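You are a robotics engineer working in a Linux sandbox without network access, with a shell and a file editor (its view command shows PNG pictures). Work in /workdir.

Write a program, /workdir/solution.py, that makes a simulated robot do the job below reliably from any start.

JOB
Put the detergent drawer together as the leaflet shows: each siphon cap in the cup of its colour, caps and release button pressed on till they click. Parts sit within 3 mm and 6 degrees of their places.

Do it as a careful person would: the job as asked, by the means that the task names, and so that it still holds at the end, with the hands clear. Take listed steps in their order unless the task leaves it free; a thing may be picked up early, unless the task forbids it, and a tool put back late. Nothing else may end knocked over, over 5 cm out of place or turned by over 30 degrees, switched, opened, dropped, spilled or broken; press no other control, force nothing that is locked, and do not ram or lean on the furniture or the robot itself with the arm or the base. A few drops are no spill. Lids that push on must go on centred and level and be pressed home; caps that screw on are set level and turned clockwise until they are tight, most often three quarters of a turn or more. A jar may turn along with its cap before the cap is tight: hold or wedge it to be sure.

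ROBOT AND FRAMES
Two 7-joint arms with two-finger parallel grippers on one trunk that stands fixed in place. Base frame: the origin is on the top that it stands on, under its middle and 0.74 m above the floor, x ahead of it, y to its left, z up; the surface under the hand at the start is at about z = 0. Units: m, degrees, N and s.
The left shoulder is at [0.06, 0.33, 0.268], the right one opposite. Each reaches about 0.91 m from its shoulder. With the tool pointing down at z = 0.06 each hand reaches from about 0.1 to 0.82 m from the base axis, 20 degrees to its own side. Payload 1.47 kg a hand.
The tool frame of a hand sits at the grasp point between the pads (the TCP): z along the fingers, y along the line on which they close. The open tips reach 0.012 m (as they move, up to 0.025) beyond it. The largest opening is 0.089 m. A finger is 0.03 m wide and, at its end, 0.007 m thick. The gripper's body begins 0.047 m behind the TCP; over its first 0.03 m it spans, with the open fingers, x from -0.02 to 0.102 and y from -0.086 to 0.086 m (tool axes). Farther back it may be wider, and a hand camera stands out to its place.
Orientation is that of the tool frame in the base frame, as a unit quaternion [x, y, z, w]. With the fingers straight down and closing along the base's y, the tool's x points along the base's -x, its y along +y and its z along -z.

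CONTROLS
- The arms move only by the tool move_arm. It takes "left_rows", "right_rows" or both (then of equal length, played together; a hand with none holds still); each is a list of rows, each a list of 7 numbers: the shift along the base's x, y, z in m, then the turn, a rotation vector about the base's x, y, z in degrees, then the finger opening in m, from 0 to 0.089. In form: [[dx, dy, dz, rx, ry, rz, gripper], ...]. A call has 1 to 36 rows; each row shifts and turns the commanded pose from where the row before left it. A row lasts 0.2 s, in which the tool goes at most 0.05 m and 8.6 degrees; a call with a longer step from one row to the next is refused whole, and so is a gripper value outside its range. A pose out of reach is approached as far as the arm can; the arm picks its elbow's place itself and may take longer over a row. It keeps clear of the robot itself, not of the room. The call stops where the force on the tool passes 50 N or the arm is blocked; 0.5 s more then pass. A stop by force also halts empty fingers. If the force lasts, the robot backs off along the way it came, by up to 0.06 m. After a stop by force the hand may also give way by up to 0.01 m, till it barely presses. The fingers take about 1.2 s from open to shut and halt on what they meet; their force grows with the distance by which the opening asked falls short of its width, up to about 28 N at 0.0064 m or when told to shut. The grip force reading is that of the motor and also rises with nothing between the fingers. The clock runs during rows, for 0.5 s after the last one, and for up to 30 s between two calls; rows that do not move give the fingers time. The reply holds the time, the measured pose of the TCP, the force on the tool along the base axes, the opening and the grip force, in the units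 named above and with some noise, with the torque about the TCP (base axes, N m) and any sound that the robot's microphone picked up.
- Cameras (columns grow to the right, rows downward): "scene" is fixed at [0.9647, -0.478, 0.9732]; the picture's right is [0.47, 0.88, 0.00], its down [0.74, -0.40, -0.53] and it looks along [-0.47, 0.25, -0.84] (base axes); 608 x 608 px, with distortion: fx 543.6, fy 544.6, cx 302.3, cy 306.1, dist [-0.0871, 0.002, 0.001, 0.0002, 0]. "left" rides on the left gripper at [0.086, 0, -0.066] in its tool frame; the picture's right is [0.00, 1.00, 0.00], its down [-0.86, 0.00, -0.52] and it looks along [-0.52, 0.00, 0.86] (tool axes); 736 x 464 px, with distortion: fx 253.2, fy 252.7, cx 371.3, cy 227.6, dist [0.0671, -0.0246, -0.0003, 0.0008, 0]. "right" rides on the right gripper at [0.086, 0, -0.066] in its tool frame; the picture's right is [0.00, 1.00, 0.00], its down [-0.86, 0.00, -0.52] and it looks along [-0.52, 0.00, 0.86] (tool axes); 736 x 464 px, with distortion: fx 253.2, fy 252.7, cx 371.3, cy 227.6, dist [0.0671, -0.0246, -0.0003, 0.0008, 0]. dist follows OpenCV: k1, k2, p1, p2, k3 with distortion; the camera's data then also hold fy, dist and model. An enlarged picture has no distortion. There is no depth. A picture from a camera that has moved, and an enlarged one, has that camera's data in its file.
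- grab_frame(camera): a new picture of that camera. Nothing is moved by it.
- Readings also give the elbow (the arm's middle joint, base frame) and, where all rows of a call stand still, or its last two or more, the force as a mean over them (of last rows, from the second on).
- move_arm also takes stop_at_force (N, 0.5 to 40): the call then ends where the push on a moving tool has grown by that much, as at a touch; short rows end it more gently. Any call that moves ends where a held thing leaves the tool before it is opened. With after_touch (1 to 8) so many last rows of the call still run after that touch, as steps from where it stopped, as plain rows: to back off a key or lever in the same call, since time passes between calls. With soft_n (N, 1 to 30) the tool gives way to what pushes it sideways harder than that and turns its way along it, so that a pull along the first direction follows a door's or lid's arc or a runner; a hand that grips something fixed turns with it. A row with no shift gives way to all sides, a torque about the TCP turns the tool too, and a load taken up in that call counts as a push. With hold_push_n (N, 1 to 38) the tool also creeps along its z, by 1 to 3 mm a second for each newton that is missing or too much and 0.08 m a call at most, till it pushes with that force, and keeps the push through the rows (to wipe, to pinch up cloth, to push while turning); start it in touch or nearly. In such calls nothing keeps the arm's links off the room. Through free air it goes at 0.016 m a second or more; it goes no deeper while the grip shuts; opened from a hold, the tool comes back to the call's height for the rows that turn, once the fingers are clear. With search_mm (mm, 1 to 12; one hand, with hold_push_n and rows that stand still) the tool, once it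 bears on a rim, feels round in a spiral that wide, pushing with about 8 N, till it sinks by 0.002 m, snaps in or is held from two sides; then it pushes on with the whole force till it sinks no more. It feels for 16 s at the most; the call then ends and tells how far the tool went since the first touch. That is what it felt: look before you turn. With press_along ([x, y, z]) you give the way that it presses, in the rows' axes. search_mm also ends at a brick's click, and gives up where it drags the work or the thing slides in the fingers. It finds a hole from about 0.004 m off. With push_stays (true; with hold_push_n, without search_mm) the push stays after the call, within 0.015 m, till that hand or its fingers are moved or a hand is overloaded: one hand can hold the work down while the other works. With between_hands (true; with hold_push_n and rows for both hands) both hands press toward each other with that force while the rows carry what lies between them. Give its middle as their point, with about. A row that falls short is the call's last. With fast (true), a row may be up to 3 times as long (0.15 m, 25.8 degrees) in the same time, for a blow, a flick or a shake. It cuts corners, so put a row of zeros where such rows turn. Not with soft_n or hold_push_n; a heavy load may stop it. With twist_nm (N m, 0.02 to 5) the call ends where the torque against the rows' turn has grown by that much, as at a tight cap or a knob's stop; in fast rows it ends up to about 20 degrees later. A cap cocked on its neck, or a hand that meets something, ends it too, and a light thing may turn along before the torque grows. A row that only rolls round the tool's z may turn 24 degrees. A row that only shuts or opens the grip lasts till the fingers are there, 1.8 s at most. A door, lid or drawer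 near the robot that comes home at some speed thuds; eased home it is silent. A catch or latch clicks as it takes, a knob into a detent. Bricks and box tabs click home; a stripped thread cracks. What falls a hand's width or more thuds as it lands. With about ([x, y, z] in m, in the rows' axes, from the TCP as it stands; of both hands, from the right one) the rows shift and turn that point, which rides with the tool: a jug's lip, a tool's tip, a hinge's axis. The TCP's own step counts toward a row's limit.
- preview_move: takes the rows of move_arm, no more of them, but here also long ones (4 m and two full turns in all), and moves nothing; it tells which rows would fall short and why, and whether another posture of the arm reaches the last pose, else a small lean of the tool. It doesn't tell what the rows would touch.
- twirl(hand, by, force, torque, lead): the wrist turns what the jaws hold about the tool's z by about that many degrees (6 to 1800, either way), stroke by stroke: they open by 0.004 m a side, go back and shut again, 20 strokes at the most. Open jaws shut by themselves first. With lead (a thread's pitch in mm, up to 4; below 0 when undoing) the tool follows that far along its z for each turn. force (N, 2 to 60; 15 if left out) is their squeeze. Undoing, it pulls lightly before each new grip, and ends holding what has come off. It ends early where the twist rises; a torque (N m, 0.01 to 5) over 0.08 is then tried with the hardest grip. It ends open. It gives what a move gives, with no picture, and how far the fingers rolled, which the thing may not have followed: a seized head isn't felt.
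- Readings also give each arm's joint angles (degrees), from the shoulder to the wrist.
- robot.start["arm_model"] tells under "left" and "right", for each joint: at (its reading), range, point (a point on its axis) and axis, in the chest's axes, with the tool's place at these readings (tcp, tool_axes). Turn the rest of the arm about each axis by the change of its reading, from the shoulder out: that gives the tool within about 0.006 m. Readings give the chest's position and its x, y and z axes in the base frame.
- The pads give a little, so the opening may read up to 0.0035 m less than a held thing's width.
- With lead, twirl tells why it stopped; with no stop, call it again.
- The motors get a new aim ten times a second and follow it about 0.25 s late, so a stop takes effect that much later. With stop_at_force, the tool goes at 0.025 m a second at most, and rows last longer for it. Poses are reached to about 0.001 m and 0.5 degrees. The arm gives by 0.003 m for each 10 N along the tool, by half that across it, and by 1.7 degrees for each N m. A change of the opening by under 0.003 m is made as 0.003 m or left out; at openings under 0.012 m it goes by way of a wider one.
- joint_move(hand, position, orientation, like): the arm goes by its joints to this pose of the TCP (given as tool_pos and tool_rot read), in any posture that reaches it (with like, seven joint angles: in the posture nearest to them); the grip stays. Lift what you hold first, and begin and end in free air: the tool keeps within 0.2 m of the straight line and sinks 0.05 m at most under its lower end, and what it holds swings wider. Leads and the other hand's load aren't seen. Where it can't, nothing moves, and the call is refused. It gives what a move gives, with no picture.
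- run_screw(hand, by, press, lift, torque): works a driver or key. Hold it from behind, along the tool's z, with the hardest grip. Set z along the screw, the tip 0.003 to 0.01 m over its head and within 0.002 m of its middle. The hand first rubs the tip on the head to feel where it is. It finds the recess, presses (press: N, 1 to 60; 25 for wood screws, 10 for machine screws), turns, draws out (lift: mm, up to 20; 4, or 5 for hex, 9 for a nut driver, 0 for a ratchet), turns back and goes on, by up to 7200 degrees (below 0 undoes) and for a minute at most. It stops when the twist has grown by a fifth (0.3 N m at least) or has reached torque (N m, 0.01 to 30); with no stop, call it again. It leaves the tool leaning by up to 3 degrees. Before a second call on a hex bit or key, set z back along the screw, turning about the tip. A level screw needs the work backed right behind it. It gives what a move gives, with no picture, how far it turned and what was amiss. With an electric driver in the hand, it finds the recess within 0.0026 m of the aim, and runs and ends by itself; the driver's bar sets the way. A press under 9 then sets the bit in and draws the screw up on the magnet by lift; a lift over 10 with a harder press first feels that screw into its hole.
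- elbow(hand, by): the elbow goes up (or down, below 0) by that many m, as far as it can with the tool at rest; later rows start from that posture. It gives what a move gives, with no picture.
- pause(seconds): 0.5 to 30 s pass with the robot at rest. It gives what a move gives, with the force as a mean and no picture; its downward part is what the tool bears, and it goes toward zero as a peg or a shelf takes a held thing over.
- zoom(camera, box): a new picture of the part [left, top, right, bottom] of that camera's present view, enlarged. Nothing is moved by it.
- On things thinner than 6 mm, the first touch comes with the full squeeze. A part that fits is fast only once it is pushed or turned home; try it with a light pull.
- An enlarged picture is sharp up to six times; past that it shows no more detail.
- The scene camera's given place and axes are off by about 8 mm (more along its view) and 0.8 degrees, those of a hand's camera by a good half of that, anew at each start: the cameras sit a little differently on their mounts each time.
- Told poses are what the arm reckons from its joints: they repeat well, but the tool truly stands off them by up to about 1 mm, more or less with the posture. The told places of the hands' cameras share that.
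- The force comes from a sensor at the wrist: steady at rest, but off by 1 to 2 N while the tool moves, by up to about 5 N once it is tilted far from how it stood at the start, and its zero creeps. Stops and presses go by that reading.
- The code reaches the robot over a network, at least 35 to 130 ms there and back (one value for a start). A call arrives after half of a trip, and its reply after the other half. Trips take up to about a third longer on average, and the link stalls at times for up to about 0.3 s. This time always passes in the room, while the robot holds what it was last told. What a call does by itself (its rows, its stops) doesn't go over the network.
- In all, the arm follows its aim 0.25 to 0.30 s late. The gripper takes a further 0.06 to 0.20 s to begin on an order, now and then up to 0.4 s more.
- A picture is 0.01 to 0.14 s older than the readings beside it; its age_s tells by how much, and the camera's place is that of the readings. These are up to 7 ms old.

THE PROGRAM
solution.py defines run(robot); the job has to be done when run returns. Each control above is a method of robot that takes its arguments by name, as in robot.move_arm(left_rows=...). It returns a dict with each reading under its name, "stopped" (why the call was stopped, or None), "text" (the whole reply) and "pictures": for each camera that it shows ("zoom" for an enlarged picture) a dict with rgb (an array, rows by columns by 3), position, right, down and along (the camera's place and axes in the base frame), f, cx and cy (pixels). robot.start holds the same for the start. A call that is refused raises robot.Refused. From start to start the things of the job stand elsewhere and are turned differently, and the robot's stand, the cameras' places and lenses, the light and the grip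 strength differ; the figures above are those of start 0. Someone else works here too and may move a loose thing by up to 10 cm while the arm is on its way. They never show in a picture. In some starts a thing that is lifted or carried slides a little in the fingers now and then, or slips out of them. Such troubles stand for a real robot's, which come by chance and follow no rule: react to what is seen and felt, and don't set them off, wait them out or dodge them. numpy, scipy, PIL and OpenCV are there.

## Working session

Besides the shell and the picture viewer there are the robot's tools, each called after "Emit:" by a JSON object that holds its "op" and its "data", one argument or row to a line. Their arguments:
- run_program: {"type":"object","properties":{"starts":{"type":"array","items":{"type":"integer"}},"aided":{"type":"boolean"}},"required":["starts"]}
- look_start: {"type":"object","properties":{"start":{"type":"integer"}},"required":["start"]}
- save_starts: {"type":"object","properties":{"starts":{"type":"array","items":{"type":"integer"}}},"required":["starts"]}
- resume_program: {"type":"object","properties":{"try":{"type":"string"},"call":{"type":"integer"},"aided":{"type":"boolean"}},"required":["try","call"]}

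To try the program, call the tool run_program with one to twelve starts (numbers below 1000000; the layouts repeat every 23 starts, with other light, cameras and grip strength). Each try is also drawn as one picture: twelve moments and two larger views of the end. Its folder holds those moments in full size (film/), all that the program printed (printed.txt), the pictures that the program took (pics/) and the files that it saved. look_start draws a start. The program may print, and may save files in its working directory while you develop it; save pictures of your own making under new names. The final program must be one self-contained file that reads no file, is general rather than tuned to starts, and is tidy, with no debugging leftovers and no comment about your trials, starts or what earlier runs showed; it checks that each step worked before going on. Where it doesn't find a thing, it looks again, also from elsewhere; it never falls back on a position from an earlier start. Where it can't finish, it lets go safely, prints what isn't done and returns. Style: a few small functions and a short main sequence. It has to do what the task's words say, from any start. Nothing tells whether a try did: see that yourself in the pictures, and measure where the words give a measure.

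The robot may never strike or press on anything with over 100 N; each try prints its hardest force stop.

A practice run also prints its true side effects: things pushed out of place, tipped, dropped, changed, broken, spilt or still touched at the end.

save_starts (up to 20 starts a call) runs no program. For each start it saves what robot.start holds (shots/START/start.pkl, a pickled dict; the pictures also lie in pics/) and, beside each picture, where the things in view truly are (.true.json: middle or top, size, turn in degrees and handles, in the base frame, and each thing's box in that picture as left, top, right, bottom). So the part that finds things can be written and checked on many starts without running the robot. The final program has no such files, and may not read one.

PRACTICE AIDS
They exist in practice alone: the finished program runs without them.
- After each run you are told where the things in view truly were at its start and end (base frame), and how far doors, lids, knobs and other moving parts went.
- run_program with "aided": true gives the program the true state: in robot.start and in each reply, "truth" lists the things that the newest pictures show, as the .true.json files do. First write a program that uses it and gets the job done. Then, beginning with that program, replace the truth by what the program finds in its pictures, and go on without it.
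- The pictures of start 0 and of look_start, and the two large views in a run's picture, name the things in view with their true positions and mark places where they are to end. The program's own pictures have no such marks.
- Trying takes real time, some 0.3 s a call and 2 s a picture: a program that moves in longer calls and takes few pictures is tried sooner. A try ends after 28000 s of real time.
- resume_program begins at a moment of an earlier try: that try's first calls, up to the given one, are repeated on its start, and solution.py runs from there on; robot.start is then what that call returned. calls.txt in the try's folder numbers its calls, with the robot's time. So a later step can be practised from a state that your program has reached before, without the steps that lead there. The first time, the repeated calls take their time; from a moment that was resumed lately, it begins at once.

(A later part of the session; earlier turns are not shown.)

```bash
cd /workdir && wc -l src/*.py && cat src/b_robot.py
```

```text
   307 src/a_base.py
   318 src/b_robot.py
   388 src/c_vision.py
   316 src/d_scene.py
   204 src/e_plan.py
   246 src/f_job.py
   120 src/tail.py
  1899 total


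# ---------------------------------------------------------------- the robot's shape

JOINT_OFFSETS = np.array([[0, 0, 0], [0, 0, 0], [0, 0, 293], [52.5, 0, 0], [-77.5, 0, 342.5], [0, 0, 0], [-76, 0, 97]])
JOINT_LOW = np.array([-172, -113, -172, 0, -172, -92, -172])
JOINT_HIGH = np.array([172, 115, 172, 177, 172, 175, 172])
SEEDS = [[swing, -10, -swing, 60, 0, 70, 0] for swing in (0, -35, 35, -70, 70)] + \
        [[s * swing, -30, -s * swing, 140, s * (190 - swing), -65, 0] for swing in (45, 75) for s in (-1, 1)]
FLANGE = pose(150 * Z, 180 * Z)
CAMERA = pose([86.3, 0, -65.9], -31.13 * Y) @ pose(turn=90 * Z)
DOWN = pose(turn=180 * Y)
HEADROOM = 90
# The right arm stretched upward, from its shoulder: link, radius and the points along the link's middle.
LINKS = [(0, 63, [(0, 0, -300)]), (0, 47, [(0, 0, -268), (0, 0, -120)]), (1, 47, [(0, 0, -100), (0, -15, 0)]),
         (2, 45, [(0, 20, 0), (0, 70, 0), (0, 70, 105), (0, 0, 110), (0, 0, 190)]), (3, 45, [(0, 0, 190), (52, 15, 293)]),
         (4, 43, [(52, 0, 293), (52, -60, 293), (-15, -45, 370), (-25, 0, 390), (-25, 0, 480)]),
         (5, 38, [(-25, 0, 480), (-25, -65, 570), (-25, -65, 635)]),
         (6, 40, [(-25, -40, 635), (-25, 0, 635), (-101, 0, 635), (-101, 0, 720)]), (6, 38, [(-55, 0, 660)])]
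MAST = [(50, [(0, 0, 0), (0, 0, 40)]), (30, [(-85, 0, 80), (60, 0, 85)]), (26, [(0, 0, 90), (-230, 0, 900)])]
HAND = as_boxes([(-20, 30, -52, 52, -155, -47), (-38, 38, -38, 38, -190, -135), (-57, -20, -20, 20, -120, -82),
                 (30, 92, -15, 15, -112, -66), (92, 109, -15, 15, -100, -82)])


def beads(radius, path):
    """Balls along a path, as rows of (x, y, z, radius)."""
    path = np.array(path, float)
    points = [np.linspace(a, b, int(norm(b - a) // 45) + 1, endpoint=False) for a, b in zip(path, path[1:])]
    return [[*point, radius] for point in np.vstack([*points, path[-1]])]


MAST_BALLS = np.array([ball for radius, path in MAST for ball in beads(radius, path)])


def fingertip(opening):
    """How far the fingers reach beyond the tool's point."""
    return np.sqrt(55 ** 2 - (opening / 2 - 8.5) ** 2) - 29.7


def hand_boxes(least, most):
    """The room that the hand takes up, in the tool's frame, while it opens from least to most."""
    near, far = least / 2, most / 2
    tip = fingertip(np.clip(17, least, most))
    finger = [(16, near + .6, far + 7, tip - 42, tip), (8, near + 1, far + 14, tip - 42, tip - 8),
              (13, near + 1, far + 24, tip - 60, tip - 34), (13, near + 10, far + 38, tip - 75, tip - 48),
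              (13, near + 20, far + 50, tip - 85, tip - 58)]
    return np.vstack([as_boxes([(-x, x, s * a, s * b, low, high) for x, a, b, low, high in finger for s in (-1, 1)]), HAND])


class Skeleton:
    """The kinematics of one arm; all methods take many postures at once."""

    def __init__(self, side):
        mirror = -1 if side == 'left' else 1
        self.base = np.array([60, -330 * mirror, 0])
        self.signs = np.array([mirror, 1, mirror, 1, mirror, 1, mirror])
        rows = np.array([[link, *ball] for link, radius, path in LINKS for ball in beads(radius, path)])
        self.link, self.radii = rows[:, 0].astype(int), rows[:, 4]
        self.middles = (rows[:, 1:4] - np.cumsum([0 * Z, *JOINT_OFFSETS], 0)[self.link]) * [1, mirror, 1]

    def frames(self, q):
        """The frames of the shoulder, the seven links and the tool."""
        q = np.radians(np.atleast_2d(q)) * self.signs
        cos, sin = np.cos(q)[..., None], np.sin(q)[..., None]
        F = np.empty((len(q), 9, 4, 4))
        F[:, 0] = np.eye(4)
        F[:, 0, :3, 3] = self.base + 268 * Z
        for k in range(7):
            A, B = F[:, k], F[:, k + 1]
            i, j = (2, 0) if k % 2 else (0, 1)
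            B[:] = A
            B[:, :3, 3] += A[:, :3, :3] @ JOINT_OFFSETS[k]
            B[..., i], B[..., j] = A[..., i] * cos[:, k] + A[..., j] * sin[:, k], A[..., j] * cos[:, k] - A[..., i] * sin[:, k]
        F[:, 8] = F[:, 7] @ FLANGE
        return F

    def balls(self, F):
        return carry(F[:, self.link], self.middles[:, None])[:, :, 0]

    def solve(self, T, q, rounds):
        """Postures near q for the tool poses T, and whether they get there within the joints' ranges."""
        for _ in range(rounds):
            F = self.frames(q)
            axes = np.stack([F[:, k + 1, :3, 2 - k % 2] for k in range(7)], 1) * self.signs[:, None]
            J = np.concatenate([np.cross(axes, F[:, 8:, :3, 3] - F[:, 1:8, :3, 3]), 300 * axes], 2)
            shift, turn = difference(F[:, 8], T)
            error = np.c_[shift, 300 * np.radians(turn)]
            step = np.degrees(J @ np.linalg.solve(J.swapaxes(1, 2) @ J + 100 * np.eye(6), error[..., None]))[..., 0]
            q = q + step / np.maximum(1, abs(step).max(1, keepdims=True) / 30)
            q[:, :6] = np.clip(q[:, :6], JOINT_LOW[:6], JOINT_HIGH[:6])
        return q, norm(error) < 3

    def postures(self, T, now):
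        """Several postures, with the elbow swung and the wrist turned over, for each tool pose."""
        out = T[:, :3, 3] - self.base
        bearing = np.degrees(np.arctan2(out[:, 1], out[:, 0])) * self.signs[0]
        q = np.array([now, *SEEDS]) + np.zeros((len(T), 1, 1))
        q[:, 1:, 0] += bearing[:, None]
        q, T = q.reshape(-1, 7), np.repeat(T, q.shape[1], 0)
        R = self.frames(q)[:, 8, :3, :3].swapaxes(1, 2) @ T[:, :3, :3]
        q[:, 6] += np.degrees(np.arctan2(R[:, 1, 0] - R[:, 0, 1], R[:, 0, 0] + R[:, 1, 1])) * self.signs[6]
        q, reached = self.solve(T, q, 14)
        q[:, 6] = (q[:, 6] + 180) % 360 - 180
        return q, reached


class Arm(Skeleton):
    """One arm of the robot. T is its tool's pose; load is the part in its fingers, and grip that part's pose there."""

    def __init__(self, robot, side):
        super().__init__(side)
        self.robot, self.side = robot, side
        self.bias, self.mount, self.cast = np.zeros(3), np.eye(4), np.zeros(2)
        self.opening, self.load, self.grip, self.held = 89, None, None, 0
        self.other, self.room, self.barred = None, [], []
        lens = robot.start['pictures'][side]
        self.lens = lens['f'], np.array([lens['cx'], lens['cy']]), np.array(lens['rgb'].shape[1::-1])
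        self.read(robot.start)

    def read(self, reply):
        self.told = 1000 * np.array(reply[f'{self.side}_tool_pos'])
        self.T = pose(self.told + self.bias, np.degrees(Rotation.from_quat(reply[f'{self.side}_tool_rot']).as_rotvec()))
        self.q = np.array(reply[f'{self.side}_joint angles'])
        self.width = 1000 * reply[f'{self.side}_gripper_width']
        text = reply.get('text', '')
        self.stopped = reply.get('stopped') or ('out of reach' if 'out of reach' in text else None)
        self.clicked = 'click' in text or 'snap' in text
        if self.load:
            self.load.T = self.T @ self.grip
            if self.width < self.held / 2:
                self.load.known, self.load.astray, self.load = False, True, None
                raise Setback('it has slipped out of the fingers')

    def rows(self, shift, turn, count):
        return {f'{self.side}_rows': [[*map(float, shift / count / 1000), *map(float, turn / count), float(self.opening) / 1000]] * count}

    def move(self, target, speed=150, **options):
        """Moves the tool straight to a pose, at a speed in mm a second. Tells whether it went without a stop."""
        shift, turn = difference(self.T, target)
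        count = int(max(norm(shift) / speed * 5, norm(turn) / 7)) + 1
        calls = (count + 35) // 36
        for _ in range(calls):
            self.read(self.robot.move_arm(**self.rows(shift / calls, turn / calls, -(-count // calls)), **options))
            if self.stopped:
                break
        return not self.stopped

    def can_dip(self, target):
        """Whether the robot itself agrees to a straight move to a pose and back."""
        shift, turn = difference(self.T, target)
        (key, there), = self.rows(shift, turn, 10).items()
        return 'fall short' not in self.robot.preview_move(**{key: there + self.rows(-shift, -turn, 10)[key]})['text']

    def wiggle(self, size, push):
        """Bears down lightly while the tool circles sideways and rocks about the vertical."""
        phase = np.arange(13) * np.pi / 3
        swell = size * np.minimum(1, 3 * np.sin(phase / 4))
        path = swell[:, None] * np.c_[np.cos(phase), np.sin(phase), np.zeros((13, 3)), .5 * np.sin(1.5 * phase)]
        rows = [[*step[:3] / 1000, *step[3:], self.opening / 1000] for step in np.diff(path, axis=0)]
        self.read(self.robot.move_arm(**{f'{self.side}_rows': np.array(rows).tolist()}, hold_push_n=push, press_along=[0, 0, -1]))

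    def open_to(self, opening):
        self.opening = min(89, opening)
        self.move(self.T)

    def boxes(self):
        """The room that the hand and its load take up."""
        hand = hand_boxes(self.width, self.width)
        return np.vstack([hand, bounds(carry(self.grip, corners(self.load.outer)))]) if self.load else hand

    def solids(self, margin):
        """The arm as convex solids, to be left out of pictures."""
        ball = 1.2 * unit(np.vstack([CORNERS, np.eye(3), -np.eye(3)]))
        hand = hand_boxes(self.width, self.width) + [0 * Z, [margin] * 3]
        return [middle + (radius + 6) * ball for *middle, radius in [*self.own_balls(), *MAST_BALLS]] + \
               [carry(self.T, corners(box[None])) for box in hand]

    def own_balls(self):
        return np.c_[self.balls(self.frames(self.q))[0], self.radii]

    def fixed_balls(self):
        """The mast, and the other arm with a berth round its moving links."""
        hand = np.c_[carry(self.other.T, np.array([[0, 0, -30], [40, 0, -100]])), [120, 105]]
        return np.vstack([MAST_BALLS, self.other.own_balls() + np.outer(self.link > 1, [0, 0, 0, 28]), hand])

    def clearance(self, q, boxes):
        """By how much the arm and the hand's boxes keep more than their safe distance from all but the loose things."""
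        F, fixed = self.frames(q), self.fixed_balls()
        tool, balls, radii, link = F[:, 8], self.balls(F), self.radii, self.link
        moving = balls[:, link > 1], radii[link > 1]

        def between(these, their_radii, those, those_radii):
            squares = (these ** 2).sum(-1)[..., None] + (those ** 2).sum(-1)[..., None, :] - 2 * these @ those.swapaxes(-1, -2)
            return (np.sqrt(abs(squares)) - their_radii[:, None] - those_radii).min((1, 2))

        near_hand = np.concatenate([balls[:, link < 4], np.broadcast_to(fixed[:, :3], (len(F), len(fixed), 3))], 1)
        gaps = [between(*moving, fixed[:, :3], fixed[:, 3]) - 22,
                between(balls[:, link > 4], radii[link > 4], balls[:, link < 3], radii[link < 3]) - 8,
                ball_gap(carry(inv(tool), near_hand), np.r_[radii[link < 4], fixed[:, 3]], boxes) - 16,
                (moving[0][..., 2] - moving[1]).min(1) - 70]
        for T, solid in self.room:
            gaps += [ball_gap(carry(inv(T), moving[0]), moving[1], solid) - 20, box_gap(boxes, inv(T) @ tool, solid) - 6]
        self.gaps = np.array(gaps)  # DEV
        return np.min(gaps, 0)

    def reach(self, T, boxes, rise=0):
        """For each tool pose the best posture, rise above it, from which the tool can come straight down; and its cost."""
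        rise = rise + np.zeros(len(T))
        tops, reached = self.postures(raised(T, rise), self.q)
        each = len(tops) // len(T)
        way = abs(tops - self.q)
        cost = np.where(reached, way.max(1) / 250 + (way[:, 4] / 130) ** 2 + (tops[:, 2] / 120) ** 2 + 6 * (tops[:, 5] < 0), np.inf)
        for balls in self.barred:
            cost += 6 * (norm(self.balls(self.frames(tops)) - balls).max(1) < 80)
        q = tops.copy()
        for share in (1, .66, .33, 0) if rise.any() else (1,):
            live = np.flatnonzero(np.isfinite(cost))
            if len(live):
                q[live], reached = self.solve(raised(T, rise * share)[live // each], q[live], 1 if share == 1 else 3)
                slack = np.minimum(q[live] - JOINT_LOW, JOINT_HIGH - q[live]).min(1)
                slack = np.minimum(slack, abs(q[live, 5]) - 10)
                gap = self.clearance(q[live], boxes)
                strain = .4 * np.exp(-abs(slack) / 6) + .5 * np.exp(-abs(gap) / 15) + (abs(q - tops)[live].max(1) / 70) ** 2
                cost[live] += np.where(reached & (slack > 2) & (gap > 0), strain, np.inf)
        best = cost.reshape(-1, each).argmin(1) + each * np.arange(len(T))
        return tops[best], cost[best]

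    def shortfall(self, starts, ends, steps):
        """By how much each straight way through the joints comes too near to something, or too low or high."""
        boxes = self.boxes()
        shares = np.linspace(0, 1, steps + 1)[1:, None, None]
        q = (starts + shares * (ends - starts)).reshape(-1, 7)
        lowest = carry(self.frames(q)[:, 8], corners(boxes))[..., 2].min(1)
        least = min(0, self.clearance(self.q, boxes)[0]) - 2
        gaps = [self.clearance(q, boxes) - least, lowest - HEADROOM + 8, 600 - lowest]
        return -np.min(gaps, 0).reshape(steps, -1).min(0, initial=0)

    def route(self, goal):
        """Postures that lead to the goal round all obstacles."""
        def legs(rows):
            vias = np.clip(rows.reshape(-1, 2, 7), JOINT_LOW + 5, JOINT_HIGH - 5)
            ways = np.concatenate([np.tile(self.q, (len(vias), 1, 1)), vias, np.tile(goal, (len(vias), 1, 1))], 1)
            return ways[:, :-1].reshape(-1, 7), ways[:, 1:].reshape(-1, 7)

        def score(rows, stage):
            starts, ends = legs(rows)
            return -(norm(ends - starts) + 10 * self.shortfall(starts, ends, 4 + 2 * stage)).reshape(-1, 3).sum(1)

        if not self.shortfall(self.q, goal[None], 40)[0]:
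            return [goal]
        for spread in (10, 20, 30, 45):
            first = np.linspace(self.q, goal, 4)[1:3].ravel() + chance.normal(size=(200, 14)) * spread * chance.uniform(.2, 1.5, (200, 1))
            starts, ends = legs(anneal(score, first, [np.eye(14) * spread * k for k in (.7, .5, .35, .25, .15)], 80))
            if self.shortfall(starts, ends, 30).max() < 3:
                skips = self.shortfall(starts[:2], ends[1:], 40)
                return list(np.delete(ends, skips.argmin(), 0) if skips.min() == 0 else ends)
        raise Setback('no way there')

    def stride(self, goal):
        """Goes some way straight through the joints toward a posture. Tells whether it is there, and whether the robot balked.

        Strides are kept short for the joints that twist the arm, as the robot may take another posture after a long one.
        """
        longest, balked = 1 / np.ceil(abs(goal - self.q)[[2, 4, 5]].max() / 50 + .01), False
        for share in longest / 2 ** np.arange(4):
            way = np.linspace(self.q, self.q + share * (goal - self.q), 9)
            tools = self.frames(way)[:, 8]
            places = tools[:, :3, 3]
            if norm(places - np.linspace(places[0], places[-1], 9)).max() < 130 and places[:, 2].min() > places[[0, -1], 2].min() - 30:
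                try:
                    self.read(self.robot.joint_move(hand=self.side, position=((places[-1] - self.bias) / 1000).tolist(), like=way[-1].tolist(),
                                                    orientation=Rotation.from_matrix(tools[-1, :3, :3]).as_quat().tolist()))
                    break
                except self.robot.Refused:
                    balked = True
        else:
            self.move(tools[-1])
        if self.stopped:
            raise Setback(self.stopped)
        strayed = abs(self.q - way[-1]).max() > 25
        return share == 1 and not (strayed and self.clearance(self.q, self.boxes())[0] < 0), balked or strayed

    def bar(self, posture):
        """Shuns a posture from now on."""
        self.barred.append(self.balls(self.frames(posture)))

    def rise(self):
        """Lifts the hand and its load over all loose things: straight up, or else slanting away from the arm's foot."""
        for slant in (0, 15, 30, 50):
            lowest = carry(self.T, corners(self.boxes()))[:, 2].min()
            away = slant * unit((self.T[:3, 3] - self.base) * [1, 1, 0])
            if lowest > HEADROOM - 4 or self.move(pose(away) @ raised(self.T, HEADROOM - lowest), 70):
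                return
            if self.stopped != 'out of reach':
                break
        raise Setback(self.stopped)

    def withdraw(self):
        """Lifts the empty hand clear, and opens it out of the camera's way."""
        self.rise()
        if self.width < 80:
            self.open_to(89)

    def travel(self, goal):
        """Goes to a posture. One that the robot refuses is shunned from then on."""
        self.rise()
        way, refusals = self.route(goal), 0
        for _ in range(20):
            there, balked = (True, False) if abs(way[0] - self.q).max() < 1.5 else self.stride(way[0])
            way, refusals = way[1:] if there else way, refusals + int(balked)
            if not way:
                return time.sleep(.3)
            if refusals > 2:
                break
            if self.shortfall(self.q, way[0][None], 20)[0] > 7:
                way = self.route(goal)
        self.bar(goal)
        raise Setback('no way there')
```

```bash
cd /workdir && cat src/e_plan.py
```

```text
# ---------------------------------------------------------------- planning

PLAY = 8
Grasp = namedtuple('Grasp', 'tool width cost')


def grasps_of(part):
    """The ways to hold a part: the tool's poses in the part's frame, the widths, and costs for a poor hold."""
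    found = []
    for axis, box, extra in part.handles:
        middle, half = as_boxes([box])[0]
        width, face = 2 * half[axis], np.where(np.arange(3) == axis, 0, half)
        patch = np.unique(np.array(list(itertools.product(np.linspace(-.93, .93, 14), repeat=3))) * face, axis=0)
        upright = pose(turn=[-90 * Z, 0 * Z, 90 * X][axis]) @ spins(180)[:, None] @ spins(15, Y)
        turns, depth, aside = (np.array(column) for column in zip(*itertools.product(
            upright.reshape(-1, 4, 4), range(3, 19, 2), range(-12, 13, 6))))
        tip = fingertip(width)
        tools = turns @ pose(np.c_[aside, 0 * depth, depth - tip - abs(turns[:, :3, 2]) @ face])
        local = carry(inv(tools), patch)
        area = ((abs(local[..., 0]) < 15.5) & (abs(local[..., 2] - tip + 19) < 18.5)).mean(1) * 4 * face[face > 0].prod()
        tools = pose(middle) @ tools
        free = box_gap(hand_boxes(width, min(89, width + PLAY)), tools, part.boxes) > .25
        cost = extra + 12 / np.sqrt(area + .1) + 90 / depth ** 2 + abs(aside) / 40 + norm((middle - part.middle)[:2]) / 50
        found += [Grasp(tools[k], width, cost[k]) for k in np.flatnonzero(free & (area > 9))]
    return Grasp(*map(np.array, zip(*found)))


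class Planner:
    """Weighs the ways to bring one part to its seat. All costs are infinite for what cannot be done."""

    def __init__(self, bench, part):
        self.bench, self.part, self.grasps = bench, part, grasps_of(part)
        self.twins = part.twins[::15] if len(part.twins) > 2 else part.twins
        self.arm, self.regrasp = bench.arm, 3
        self.onward = self.direct = self.stand_cost = self.next_stand = None

    def lean_cost(self, tools, boxes):
        """The cost of the tool's lean, on a bare table."""
        lean = np.degrees(np.arccos(np.clip(-tools[:, 2, 2], -1, 1)))
        lowest = (tools[:, None, 2, :3] * boxes[:, 0] - abs(tools[:, None, 2, :3]) * boxes[:, 1]).sum(2).min(1) + tools[:, 2, 3]
        return np.where((lean < 52) & (lowest > .6), (lean / 45) ** 2 + lean / 60 + (90 * tools[:, 2, 1]) ** 2 / 100, np.inf)

    def crowd_cost(self, tools, boxes):
        """The cost of coming near the other things."""
        gap = np.full(len(tools), 50.)
        for other in self.bench.others(self.part):
            local = inv(other.T) @ tools
            near = np.flatnonzero(box_gap(boxes, local, other.outer) < 12) if norm(local[:, :3, 3]).min() < 350 else []
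            if len(near):
                gap[near] = np.minimum(gap[near], box_gap(boxes, local[near], other.boxes))
        return np.where(gap > .8, 1 / np.maximum(gap, .8), np.inf)

    def overhang_cost(self, tools, which):
        """Infinite for the grasps where the part itself is in the way of the hand coming straight down."""
        def blocked(local, boxes):
            return np.where(box_gap(boxes, local, self.part.boxes) > 0, 0, np.inf)

        into_part = self.grasps.tool[which] @ inv(tools)
        return sum(self.by_width(blocked, into_part @ raised(tools, height), which) for height in (9, 20, 35))

    def place_cost(self, tools, boxes):
        cost = self.lean_cost(tools, boxes)
        live = np.isfinite(cost)
        if live.any():
            cost[live] += self.crowd_cost(tools[live], boxes)
        return cost

    def by_width(self, cost_of, tools, which):
        """A cost for the tool poses of the grasps numbered in which, each with the hand opened for that grasp."""
        cost, widths = np.empty(len(tools)), self.grasps.width[which]
        for width in np.unique(widths):
            cost[widths == width] = cost_of(tools[widths == width], hand_boxes(width, min(89, width + PLAY)))
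        return cost

    def reach(self, tools, boxes, under=45):
        return self.bench.arm.reach(tools, boxes, HEADROOM + under - tools[:, 2, 3].clip(max=HEADROOM + under - 1))

    def reach_cost(self, tools, boxes):
        """The cost of the arm's posture; nearly equal poses are worked out only once."""
        keys = np.round(tools[:, :3].reshape(len(tools), -1) / ([.1, .1, .1, 25] * 3))
        _, first, back = np.unique(keys, axis=0, return_index=True, return_inverse=True)
        return self.reach(tools[first], boxes)[1][back.ravel()]

    def release_heights(self, tools, boxes):
        """For tool poses that seat the part: how high over them the fingers have room to let go, and the cost."""
        heights = np.arange(0, self.part.drop + 1, 3)
        cost = np.array([self.place_cost(raised(tools, height), boxes) + height / 8 for height in heights])
        return heights[cost.argmin(0)], cost.min(0) + 2 * self.lean_cost(raised(tools, 50), boxes)

    def pairs(self, T, cost):
        """The tool poses of the grasps with a finite cost, for all twins of the part's pose T; and the grasps' numbers."""
        which = np.flatnonzero(np.isfinite(cost))
        return (T @ self.twins[:, None] @ self.grasps.tool[which]).reshape(-1, 4, 4), np.tile(which, len(self.twins))

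    def seating_cost(self):
        """What it costs to seat the part directly with each grasp."""
        grasps, part = self.grasps, self.part
        steep = -grasps.tool[:, 2, 2] > (.99 if part.stands[0][2, 2] > .99 else .7)
        tools, which = self.pairs(part.home(), np.where(steep, 0, np.inf))
        cost = self.by_width(lambda *args: self.release_heights(*args)[1], tools, which)
        live = np.isfinite(cost)
        if live.any():
            cost[live] += self.by_width(self.reach_cost, raised(tools[live], -3), which[live])
        direct = np.full(len(grasps.cost), np.inf)
        np.minimum.at(direct, which, cost)
        return direct

    def look_ahead(self):
        """Works out what it costs to seat the part from each grasp on, directly or by way of set-downs."""
        grasps, every = self.grasps, np.arange(len(self.grasps.cost))
        if self.bench.arm is self.arm:
            self.direct = self.seating_cost()
        ease = np.array([self.by_width(self.lean_cost, stand @ grasps.tool, every) for stand in self.part.stands])
        self.onward = self.direct
        for _ in range(4):
            self.stand_cost = (ease + grasps.cost + self.onward).min(1)
            self.onward = np.minimum(self.direct, (ease + self.stand_cost[:, None]).min(0) + self.regrasp)
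        self.next_stand = (ease + self.stand_cost[:, None]).argmin(0)

    def best_pick(self, T):
        """The best grasp on the part at pose T: its cost to the end, its number and the tool's pose."""
        tools, which = self.pairs(T, self.onward)
        cost = self.by_width(self.lean_cost, tools, which) + (self.grasps.cost + self.onward)[which]
        best = np.inf, None, None
        order = np.argsort(cost)[:np.isfinite(cost).sum()]
        for chunk in (order[k:k + 150] for k in range(0, len(order), 150)):
            if cost[chunk[0]] + 1 > best[0]:
                break
            total = cost[chunk] + self.by_width(self.crowd_cost, tools[chunk], which[chunk]) + self.overhang_cost(tools[chunk], which[chunk])
            chunk, total = chunk[np.isfinite(total)], total[np.isfinite(total)]
            if len(chunk):
                total += self.by_width(self.reach_cost, tools[chunk], which[chunk])
                if total.min() < best[0]:
                    best = total.min(), which[chunk[total.argmin()]], tools[chunk[total.argmin()]]
        return best

    def shun(self, number, cost):
        """Makes a grasp that has failed, and those turned like it, dearer."""
        turns = self.grasps.tool[:, :3, :3]
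        self.grasps.cost[(turns * turns[number]).sum((1, 2)) > 2.99] += cost

    def best_seating(self):
        """For the part as it is held: the posture over the seat and the height at which to let go, or None."""
        arm, part = self.bench.arm, self.part
        tools = part.home() @ self.twins @ inv(arm.grip)
        boxes = hand_boxes(arm.width, arm.width + PLAY)
        heights, cost = self.release_heights(tools, boxes)
        postures, reach_cost = arm.reach(raised(tools, heights), arm.boxes(), HEADROOM - part.home()[2, 3] - heights)
        best = (cost + reach_cost).argmin()
        return (postures[best], heights[best]) if np.isfinite(cost + reach_cost)[best] else None

    def best_press(self):
        """The pose of the shut hand that bears on the seated part from above, and the posture over it; or None."""
        part, boxes = self.part, hand_boxes(0, 0)
        tops = (part.boxes[:, 0] + part.boxes[:, 1] * np.array([Z, Z + .7 * Y, Z - .7 * Y])[:1 if part.clicks else 3, None]).reshape(-1, 3)
        local = (pose(tops + fingertip(0) * Z)[:, None] @ spins(30) @ DOWN).reshape(-1, 4, 4)
        tools = part.twin(part.home(), part.T) @ local
        cost = self.crowd_cost(tools, boxes) + norm(local[:, :2, 3] - part.middle[:2]) / 20 - local[:, 2, 3] / 20
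        live = np.flatnonzero(np.isfinite(cost) & (box_gap(boxes, raised(local, 2), part.boxes) > 1.5))
        postures, reach_cost = self.reach(tools[live], boxes) if len(live) else (None, [np.inf])
        best = (cost[live] + reach_cost).argmin() if len(live) else 0
        return (tools[live[best]], postures[best]) if np.isfinite(reach_cost[best]) else None

    def free_spots(self):
        """A few roomy places on the table that lie well within the arm's reach."""
        bench = self.bench
        spots = np.array(list(itertools.product(range(0, 800, 25), range(-800, 800, 25), [0])), float)
        spots = spots[bench.inside(spots) > self.part.radius + 100]
        solids = [(other.T, other.outer) for other in bench.others(self.part)] + bench.arm.room
        room = np.min([ball_gap(carry(inv(T), spots[:, None] + 15 * Z), 0, boxes) for T, boxes in solids], 0)
        room = np.minimum(room, norm(spots) - 100)
        score = np.minimum(room, self.part.radius + 80) - np.maximum(0, abs(norm(spots - bench.arm.base) - 400) - 80) / 2
        score -= norm(spots - self.part.centre()) / 25
        for _ in range(8):
            best = score.argmax()
            yield spots[best]
            score[norm(spots - spots[best]) < 60] = -np.inf

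    def best_set_down(self, number):
        """For the part as it is held: the posture over a place from which it can be taken well, and its pose there."""
        arm, part, index = self.bench.arm, self.part, self.next_stand[number]
        stand = part.stands[index]
        stand = pose(-part.centre(stand) * [1, 1, 0]) @ stand
        self.regrasp += 2
        self.look_ahead()
        best, good = (np.inf, None, None), self.stand_cost[index] + 3
        for rank, spot in enumerate(self.free_spots()):
            poses = pose(spot) @ spins(30) @ stand
            tools = poses @ inv(arm.grip)
            boxes = np.vstack([hand_boxes(arm.width, min(89, arm.width + PLAY)), arm.boxes()[-1:]])
            postures, cost = arm.reach(tools, boxes, HEADROOM)
            cost += 5 * self.crowd_cost(tools, boxes + [0 * Z, [4, 4, 0]]) + rank / 5
            for k in np.argsort(cost)[:np.isfinite(cost).sum()]:
                total = cost[k] + min(self.best_pick(poses[k])[0], 99)
                if total < best[0]:
                    best = total, postures[k], poses[k]
                good += .15
                if best[0] < good:
                    return best[1:]
        if best[1] is None:
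            raise Setback(f'no place to put the {part.name} down')
        return best[1:]
```

```bash
cd /workdir && cat src/f_job.py; cat tmp/p1.py; cat tmp/p3.py
```

```text
# ---------------------------------------------------------------- handling

TOUCH = 5
IN_PLACE = 2.5


def approach(bench, planner):
    """Brings the hand over the part and makes sure of the part's pose. Returns the grasp's number and the tool's pose."""
    arm, part = bench.arm, planner.part
    for _ in range(6):
        planner.look_ahead()
        cost, number, tool = planner.best_pick(part.T)
        if np.isinf(cost):
            break
        width, planned = planner.grasps.width[number], part.T
        postures, cost = planner.reach(tool[None], hand_boxes(width, min(89, width + PLAY)))
        if np.isfinite(cost[0]):
            if arm.clearance(postures, arm.boxes())[0] < 5:
                arm.open_to(width + PLAY)
            arm.travel(postures[0])
            stayed = bench.look(part)
            if part.apart(planned, part.T) > 4:
                continue
            if not stayed:
                arm.travel(postures[0])
            tool = part.twin(part.T, planned) @ inv(planned) @ tool
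            if arm.can_dip(tool):
                return number, tool
            arm.bar(postures[0])
        planner.shun(number, 3)
    raise OutOfReach('no way to take it')


def pick_up(bench, planner):
    """Takes the part and lifts it. Returns the grasp's number."""
    arm, part = bench.arm, planner.part
    number, tool = approach(bench, planner)
    width, grip = planner.grasps.width[number], inv(planner.grasps.tool[number])
    part.T = before = tool @ grip
    planner.shun(number, .2)
    fingers = carry(tool, corners(hand_boxes(width, min(89, width + PLAY))[:2]))
    clear = carry(part.T, corners(part.outer))[:, 2].max() - fingers[:, 2].min() + 8
    arm.opening = min(89, width + PLAY)
    arm.move(raised(tool, clear), 50)
    if not bench.track(part, [ON_TABLE * .6]) or part.apart(before, part.T) > 4:
        part.known = False
        raise Setback('it is not where it was')
    tool = part.twin(part.T, before) @ inv(grip)
    if norm(difference(arm.T, tool)[0][:2]) > 1.2 or abs(arm.width - arm.opening) > 1.5:
        arm.move(raised(tool, clear))
    part.known, part.astray = False, True
    if not arm.move(tool, 20, stop_at_force=TOUCH) and norm(difference(arm.T, tool)[0]) > 2:
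        raise Setback('the hand met something on its way down')
    arm.open_to(0)
    if not -4 < arm.width - width < 2.5 or arm.width < .6:
        raise Setback('the fingers missed it')
    arm.load, arm.grip, arm.held = part, grip, arm.width
    part.known, part.astray = True, False
    arm.rise()
    bench.track_load()
    return number


def let_go(arm):
    """Opens the fingers a little and draws them straight up."""
    arm.load = None
    if arm.width < 80:
        arm.open_to(arm.width + PLAY)
    arm.withdraw()


def set_down(bench, planner, number):
    """Puts the held part on a free place, so that it can be taken anew."""
    arm, part = bench.arm, planner.part
    posture, target = planner.best_set_down(number)
    arm.travel(posture)
    for height in (12, 3):
        part.known = bench.track_load()
        height = height if part.known else 40
        arm.move(raised(part.twin(target, part.T) @ inv(arm.grip), height), 80)
    arm.move(raised(arm.T, -3 - height), 4 + height / 4, stop_at_force=2)
    part.T = part.twin(target, part.T)
    let_go(arm)


def line_up(bench, part, offset):
    """Holds the part at an offset from its seat, by sight of both."""
    arm = bench.arm
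    for _ in range(4):
        bench.track_drawer()
        view = bench.view_of(part, *[part.host] * (part.host is not bench.drawer))
        if part.host is not bench.drawer:
            bench.track(part.host, [SNUG], view)
        if not bench.track_load(view):
            return False
        target = pose(offset) @ part.twin(part.home(), part.T)
        off = part.apart(part.T, target)
        if off > .5:
            arm.move(target @ inv(arm.grip), 80)
        if off < 3:
            return True


def lower(arm, depth):
    """Lowers the held part by feel, and wiggles it where it catches. Tells whether it went down by depth."""
    goal = arm.T[2, 3] - depth
    for size in (1, 1.5, 2, None):
        arm.move(raised(arm.T, goal - arm.T[2, 3]), 6, stop_at_force=2.5)
        if arm.T[2, 3] < goal + 2.5 or not size:
            return arm.T[2, 3] < goal + 4
        arm.wiggle(size, 2.5)
        arm.move(raised(arm.T, 1.5))


def insert(bench, part, posture, height):
    """Lowers the held part into its seat and lets go there. Tells whether it went in."""
    arm, height = bench.arm, max(height, 6 * part.clicks)
    arm.travel(posture)
    for aside in (0 * Y, Y, -Y):
        if not line_up(bench, part, bench.drawer.T[:3, :3] @ aside + (part.entry + 4) * Z):
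            break
        above = arm.T[2, 3]
        down = lower(arm, part.entry + 4 - height)
        bench.track_load()
        if down and over_seat(part):
            let_go(arm)
            return True
        arm.move(raised(arm.T, above - arm.T[2, 3]), 40)
    return False


def over_seat(part):
    """Whether the part stands about straight in the mouth of its seat, or deeper."""
    home = part.twin(part.home(), part.T)
    shift = part.centre() - part.centre(home)
    return norm(shift[:2]) < 4 and shift[2] < part.entry and norm(difference(home, part.T)[1]) < 7


def press(arm, part, tool, posture):
    """Presses the part home with the shut fingertips. Tells whether it clicked, or was felt at the right height."""
    above = max(0, part.T[2, 3] - part.home()[2, 3]) + 6
    arm.open_to(0)
    arm.travel(posture)
    arm.move(raised(tool, above), 40)
    for force in (25, 40, None) if part.clicks else (10,):
        arm.move(raised(arm.T, tool[2, 3] - 20 - arm.T[2, 3]), 8, **{'stop_at_force': force} if force else {})
        if arm.clicked:
            break
    home = arm.clicked or abs(arm.T[2, 3] - tool[2, 3]) < 2
    arm.withdraw()
    return home


def look_at_seat(bench, part):
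    """Measures the drawer and a part that should be in its seat. Tells whether the part was seen."""
    bench.track_drawer()
    tries = [(part.twin(part.home(), part.T), SNUG), (part.T, LOOSE), (part.T, ASKEW)]
    found = best_fit(bench.view_of(part, margin=12), part, tries, bench.others(part))
    if found.quality > SEEN:
        part.seen_at(found.T)
    return found.quality > SEEN


def settle(bench, planner):
    """Makes sure that a part over its seat is home: by sight, and by pressing if it has to click or is in doubt."""
    part = planner.part
    seen = look_at_seat(bench, part)
    if not seen or part.clicks or part.apart(part.T, part.home()) > IN_PLACE:
        pressing = over_seat(part) and planner.best_press()
        if not (pressing and press(bench.arm, part, *pressing)):
            part.known, part.astray = seen and not pressing, True
            return False
        part.T = part.twin(part.home(), part.T)
    bench.drawer.riders.append(part)
    return True


def fetch(bench, planner):
    """Has the other arm move the part to where the working arm can take it."""
    try:
        bench.change_arms()
        if (bench.arm.mount == np.eye(4)).all():
            bench.calibrate()
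        set_down(bench, planner, pick_up(bench, planner))
    finally:
        put_away(bench.arm)
        bench.change_arms()


def fit_part(bench, part):
    """Works on one part till it is seen in its seat."""
    arm, planner, number = bench.arm, Planner(bench, part), None
    for _ in range(16):
        try:
            bench.find([bench.drawer] if part.astray or arm.load else [bench.drawer, part])
            if not (part.known or arm.load):
                bench.find_stray(part)
            if not arm.load and over_seat(part) and settle(bench, planner):
                return
            if not arm.load:
                try:
                    number = pick_up(bench, planner)
                except OutOfReach:
                    fetch(bench, planner)
                    continue
            direct = planner.direct[number] < planner.onward[number] + .5
            seating = direct and planner.best_seating()
            if not (seating and insert(bench, part, *seating)):
                planner.shun(number, 2 * direct)
                set_down(bench, planner, number)
        except (Setback, bench.robot.Refused) as setback:
            print(f'{part.name}: {setback}')
            recover(arm)
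    raise Setback(f'the {part.name} could not be fitted')


def recover(arm):
    """Gets the hand clear after a setback."""
    with contextlib.suppress(Setback):
        if arm.load:
            return arm.rise()
    with contextlib.suppress(Setback):
        if not arm.load:
            let_go(arm)


def put_away(arm):
    """Lowers whatever the hand still holds till it rests on something, and lets go."""
    with contextlib.suppress(Setback):
        if arm.load:
            arm.move(raised(arm.T, -arm.T[2, 3]), 12, stop_at_force=3)
            arm.load.known, arm.load = False, None
    recover(arm)


def run(robot):
    bench = Bench(robot)
    try:
        bench.take_stock()
        for part in bench.parts:
            fit_part(bench, part)
    except (Setback, robot.Refused) as setback:
        print(f'{setback}; not done:', ', '.join(part.name for part in bench.parts if part not in bench.drawer.riders))
    put_away(bench.arm)
from mock import *
for i in eval(sys.argv[1]):
    try: R,b,P=setup(i)
    except Setback as e: print("== FAIL setup",i,e);continue
    arm=b.arm;print('== layout',i,arm.side,'drawer',b.drawer.T[:2,3],'idle',b.idle.T[:3,3],b.idle.q)
    for part in b.parts:
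        t0=time.process_time();c0=R.clock;j0=R.jm;log=[]
        try:
            pl=Planner(b,part)
            for k in range(5):
                try: number,tool=approach(b,pl)
                except OutOfReach:
                    try:
                        b.change_arms();h=b.arm;number,tool=approach(b,pl);w=pl.grasps.width[number]
                        h.open_to(w+PLAY);h.move(tool);R.hold=w;h.open_to(0);h.load,h.grip=part,inv(pl.grasps.tool[number]);h.rise();set_down(b,pl,number);R.hold=0;part.T=raised(part.T,2)
                        log.append(f'FETCH lean{lean(tool)} to {part.centre()[:2].round()}')
                    finally: b.arm.load=None;b.change_arms()
                    continue
                w=pl.grasps.width[number]
                arm.open_to(w+PLAY);arm.move(tool);R.hold=w;arm.open_to(0);arm.load,arm.grip=part,inv(pl.grasps.tool[number]);arm.rise()
                log.append(f'pick w{w:.0f} lean{lean(tool)} c{pl.grasps.cost[number]:.1f} on{pl.onward[number]:.1f}')
                seating=pl.best_seating() if pl.direct[number]<pl.onward[number]+.5 else None
                if seating:
                    insert(b,part,*seating);log.append(f'seat h{seating[1]} lean{lean(arm.T)}');R.hold=0;part.T=part.twin(part.home(),part.T)
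                    pr=pl.best_press();log.append(f'press {carry(inv(part.T),pr[0][:3,3])[0].round()}' if pr else 'FAIL press')
                    break
                set_down(b,pl,number);R.hold=0;part.T=raised(part.T,2);log.append(f'down lean{lean(arm.T)} {part.centre()[:2].round()}')
        except Setback as e:
            log.append('FAIL '+str(e));arm.load=None;R.hold=0;part.T=part.home()
        print(f'  {part.name:10s} cpu{time.process_time()-t0:5.1f} t{R.clock-c0:4.0f} jm{R.jm-j0}',' | '.join(log))
from mock import *
P=allparts();R=Mock(0)
CASES=[c for f in sorted(glob.glob('tmp/cases*.pkl')) for c in pickle.load(open(f,'rb'))]
def case(c):
    a,o,load,goal=c;A=Arm(R,a['side']);O=Arm(R,o['side']);vars(A).update(a);vars(O).update(o);A.other=O;A.load=P.get(load);return A,goal
if __name__=='__main__':
  for i,c in enumerate(CASES):
    A,goal=case(c);b=A.boxes();q=np.array([A.q,goal]);g=A.clearance(q,b)
    print(i,c[2],A.q.astype(int),goal.astype(int),'clear',g.astype(int),A.gaps.argmin(0),'low',carry(A.frames(q)[:,8],corners(b))[...,2].min(1).astype(int),'direct',A.shortfall(A.q,goal[None],40).astype(int))
```

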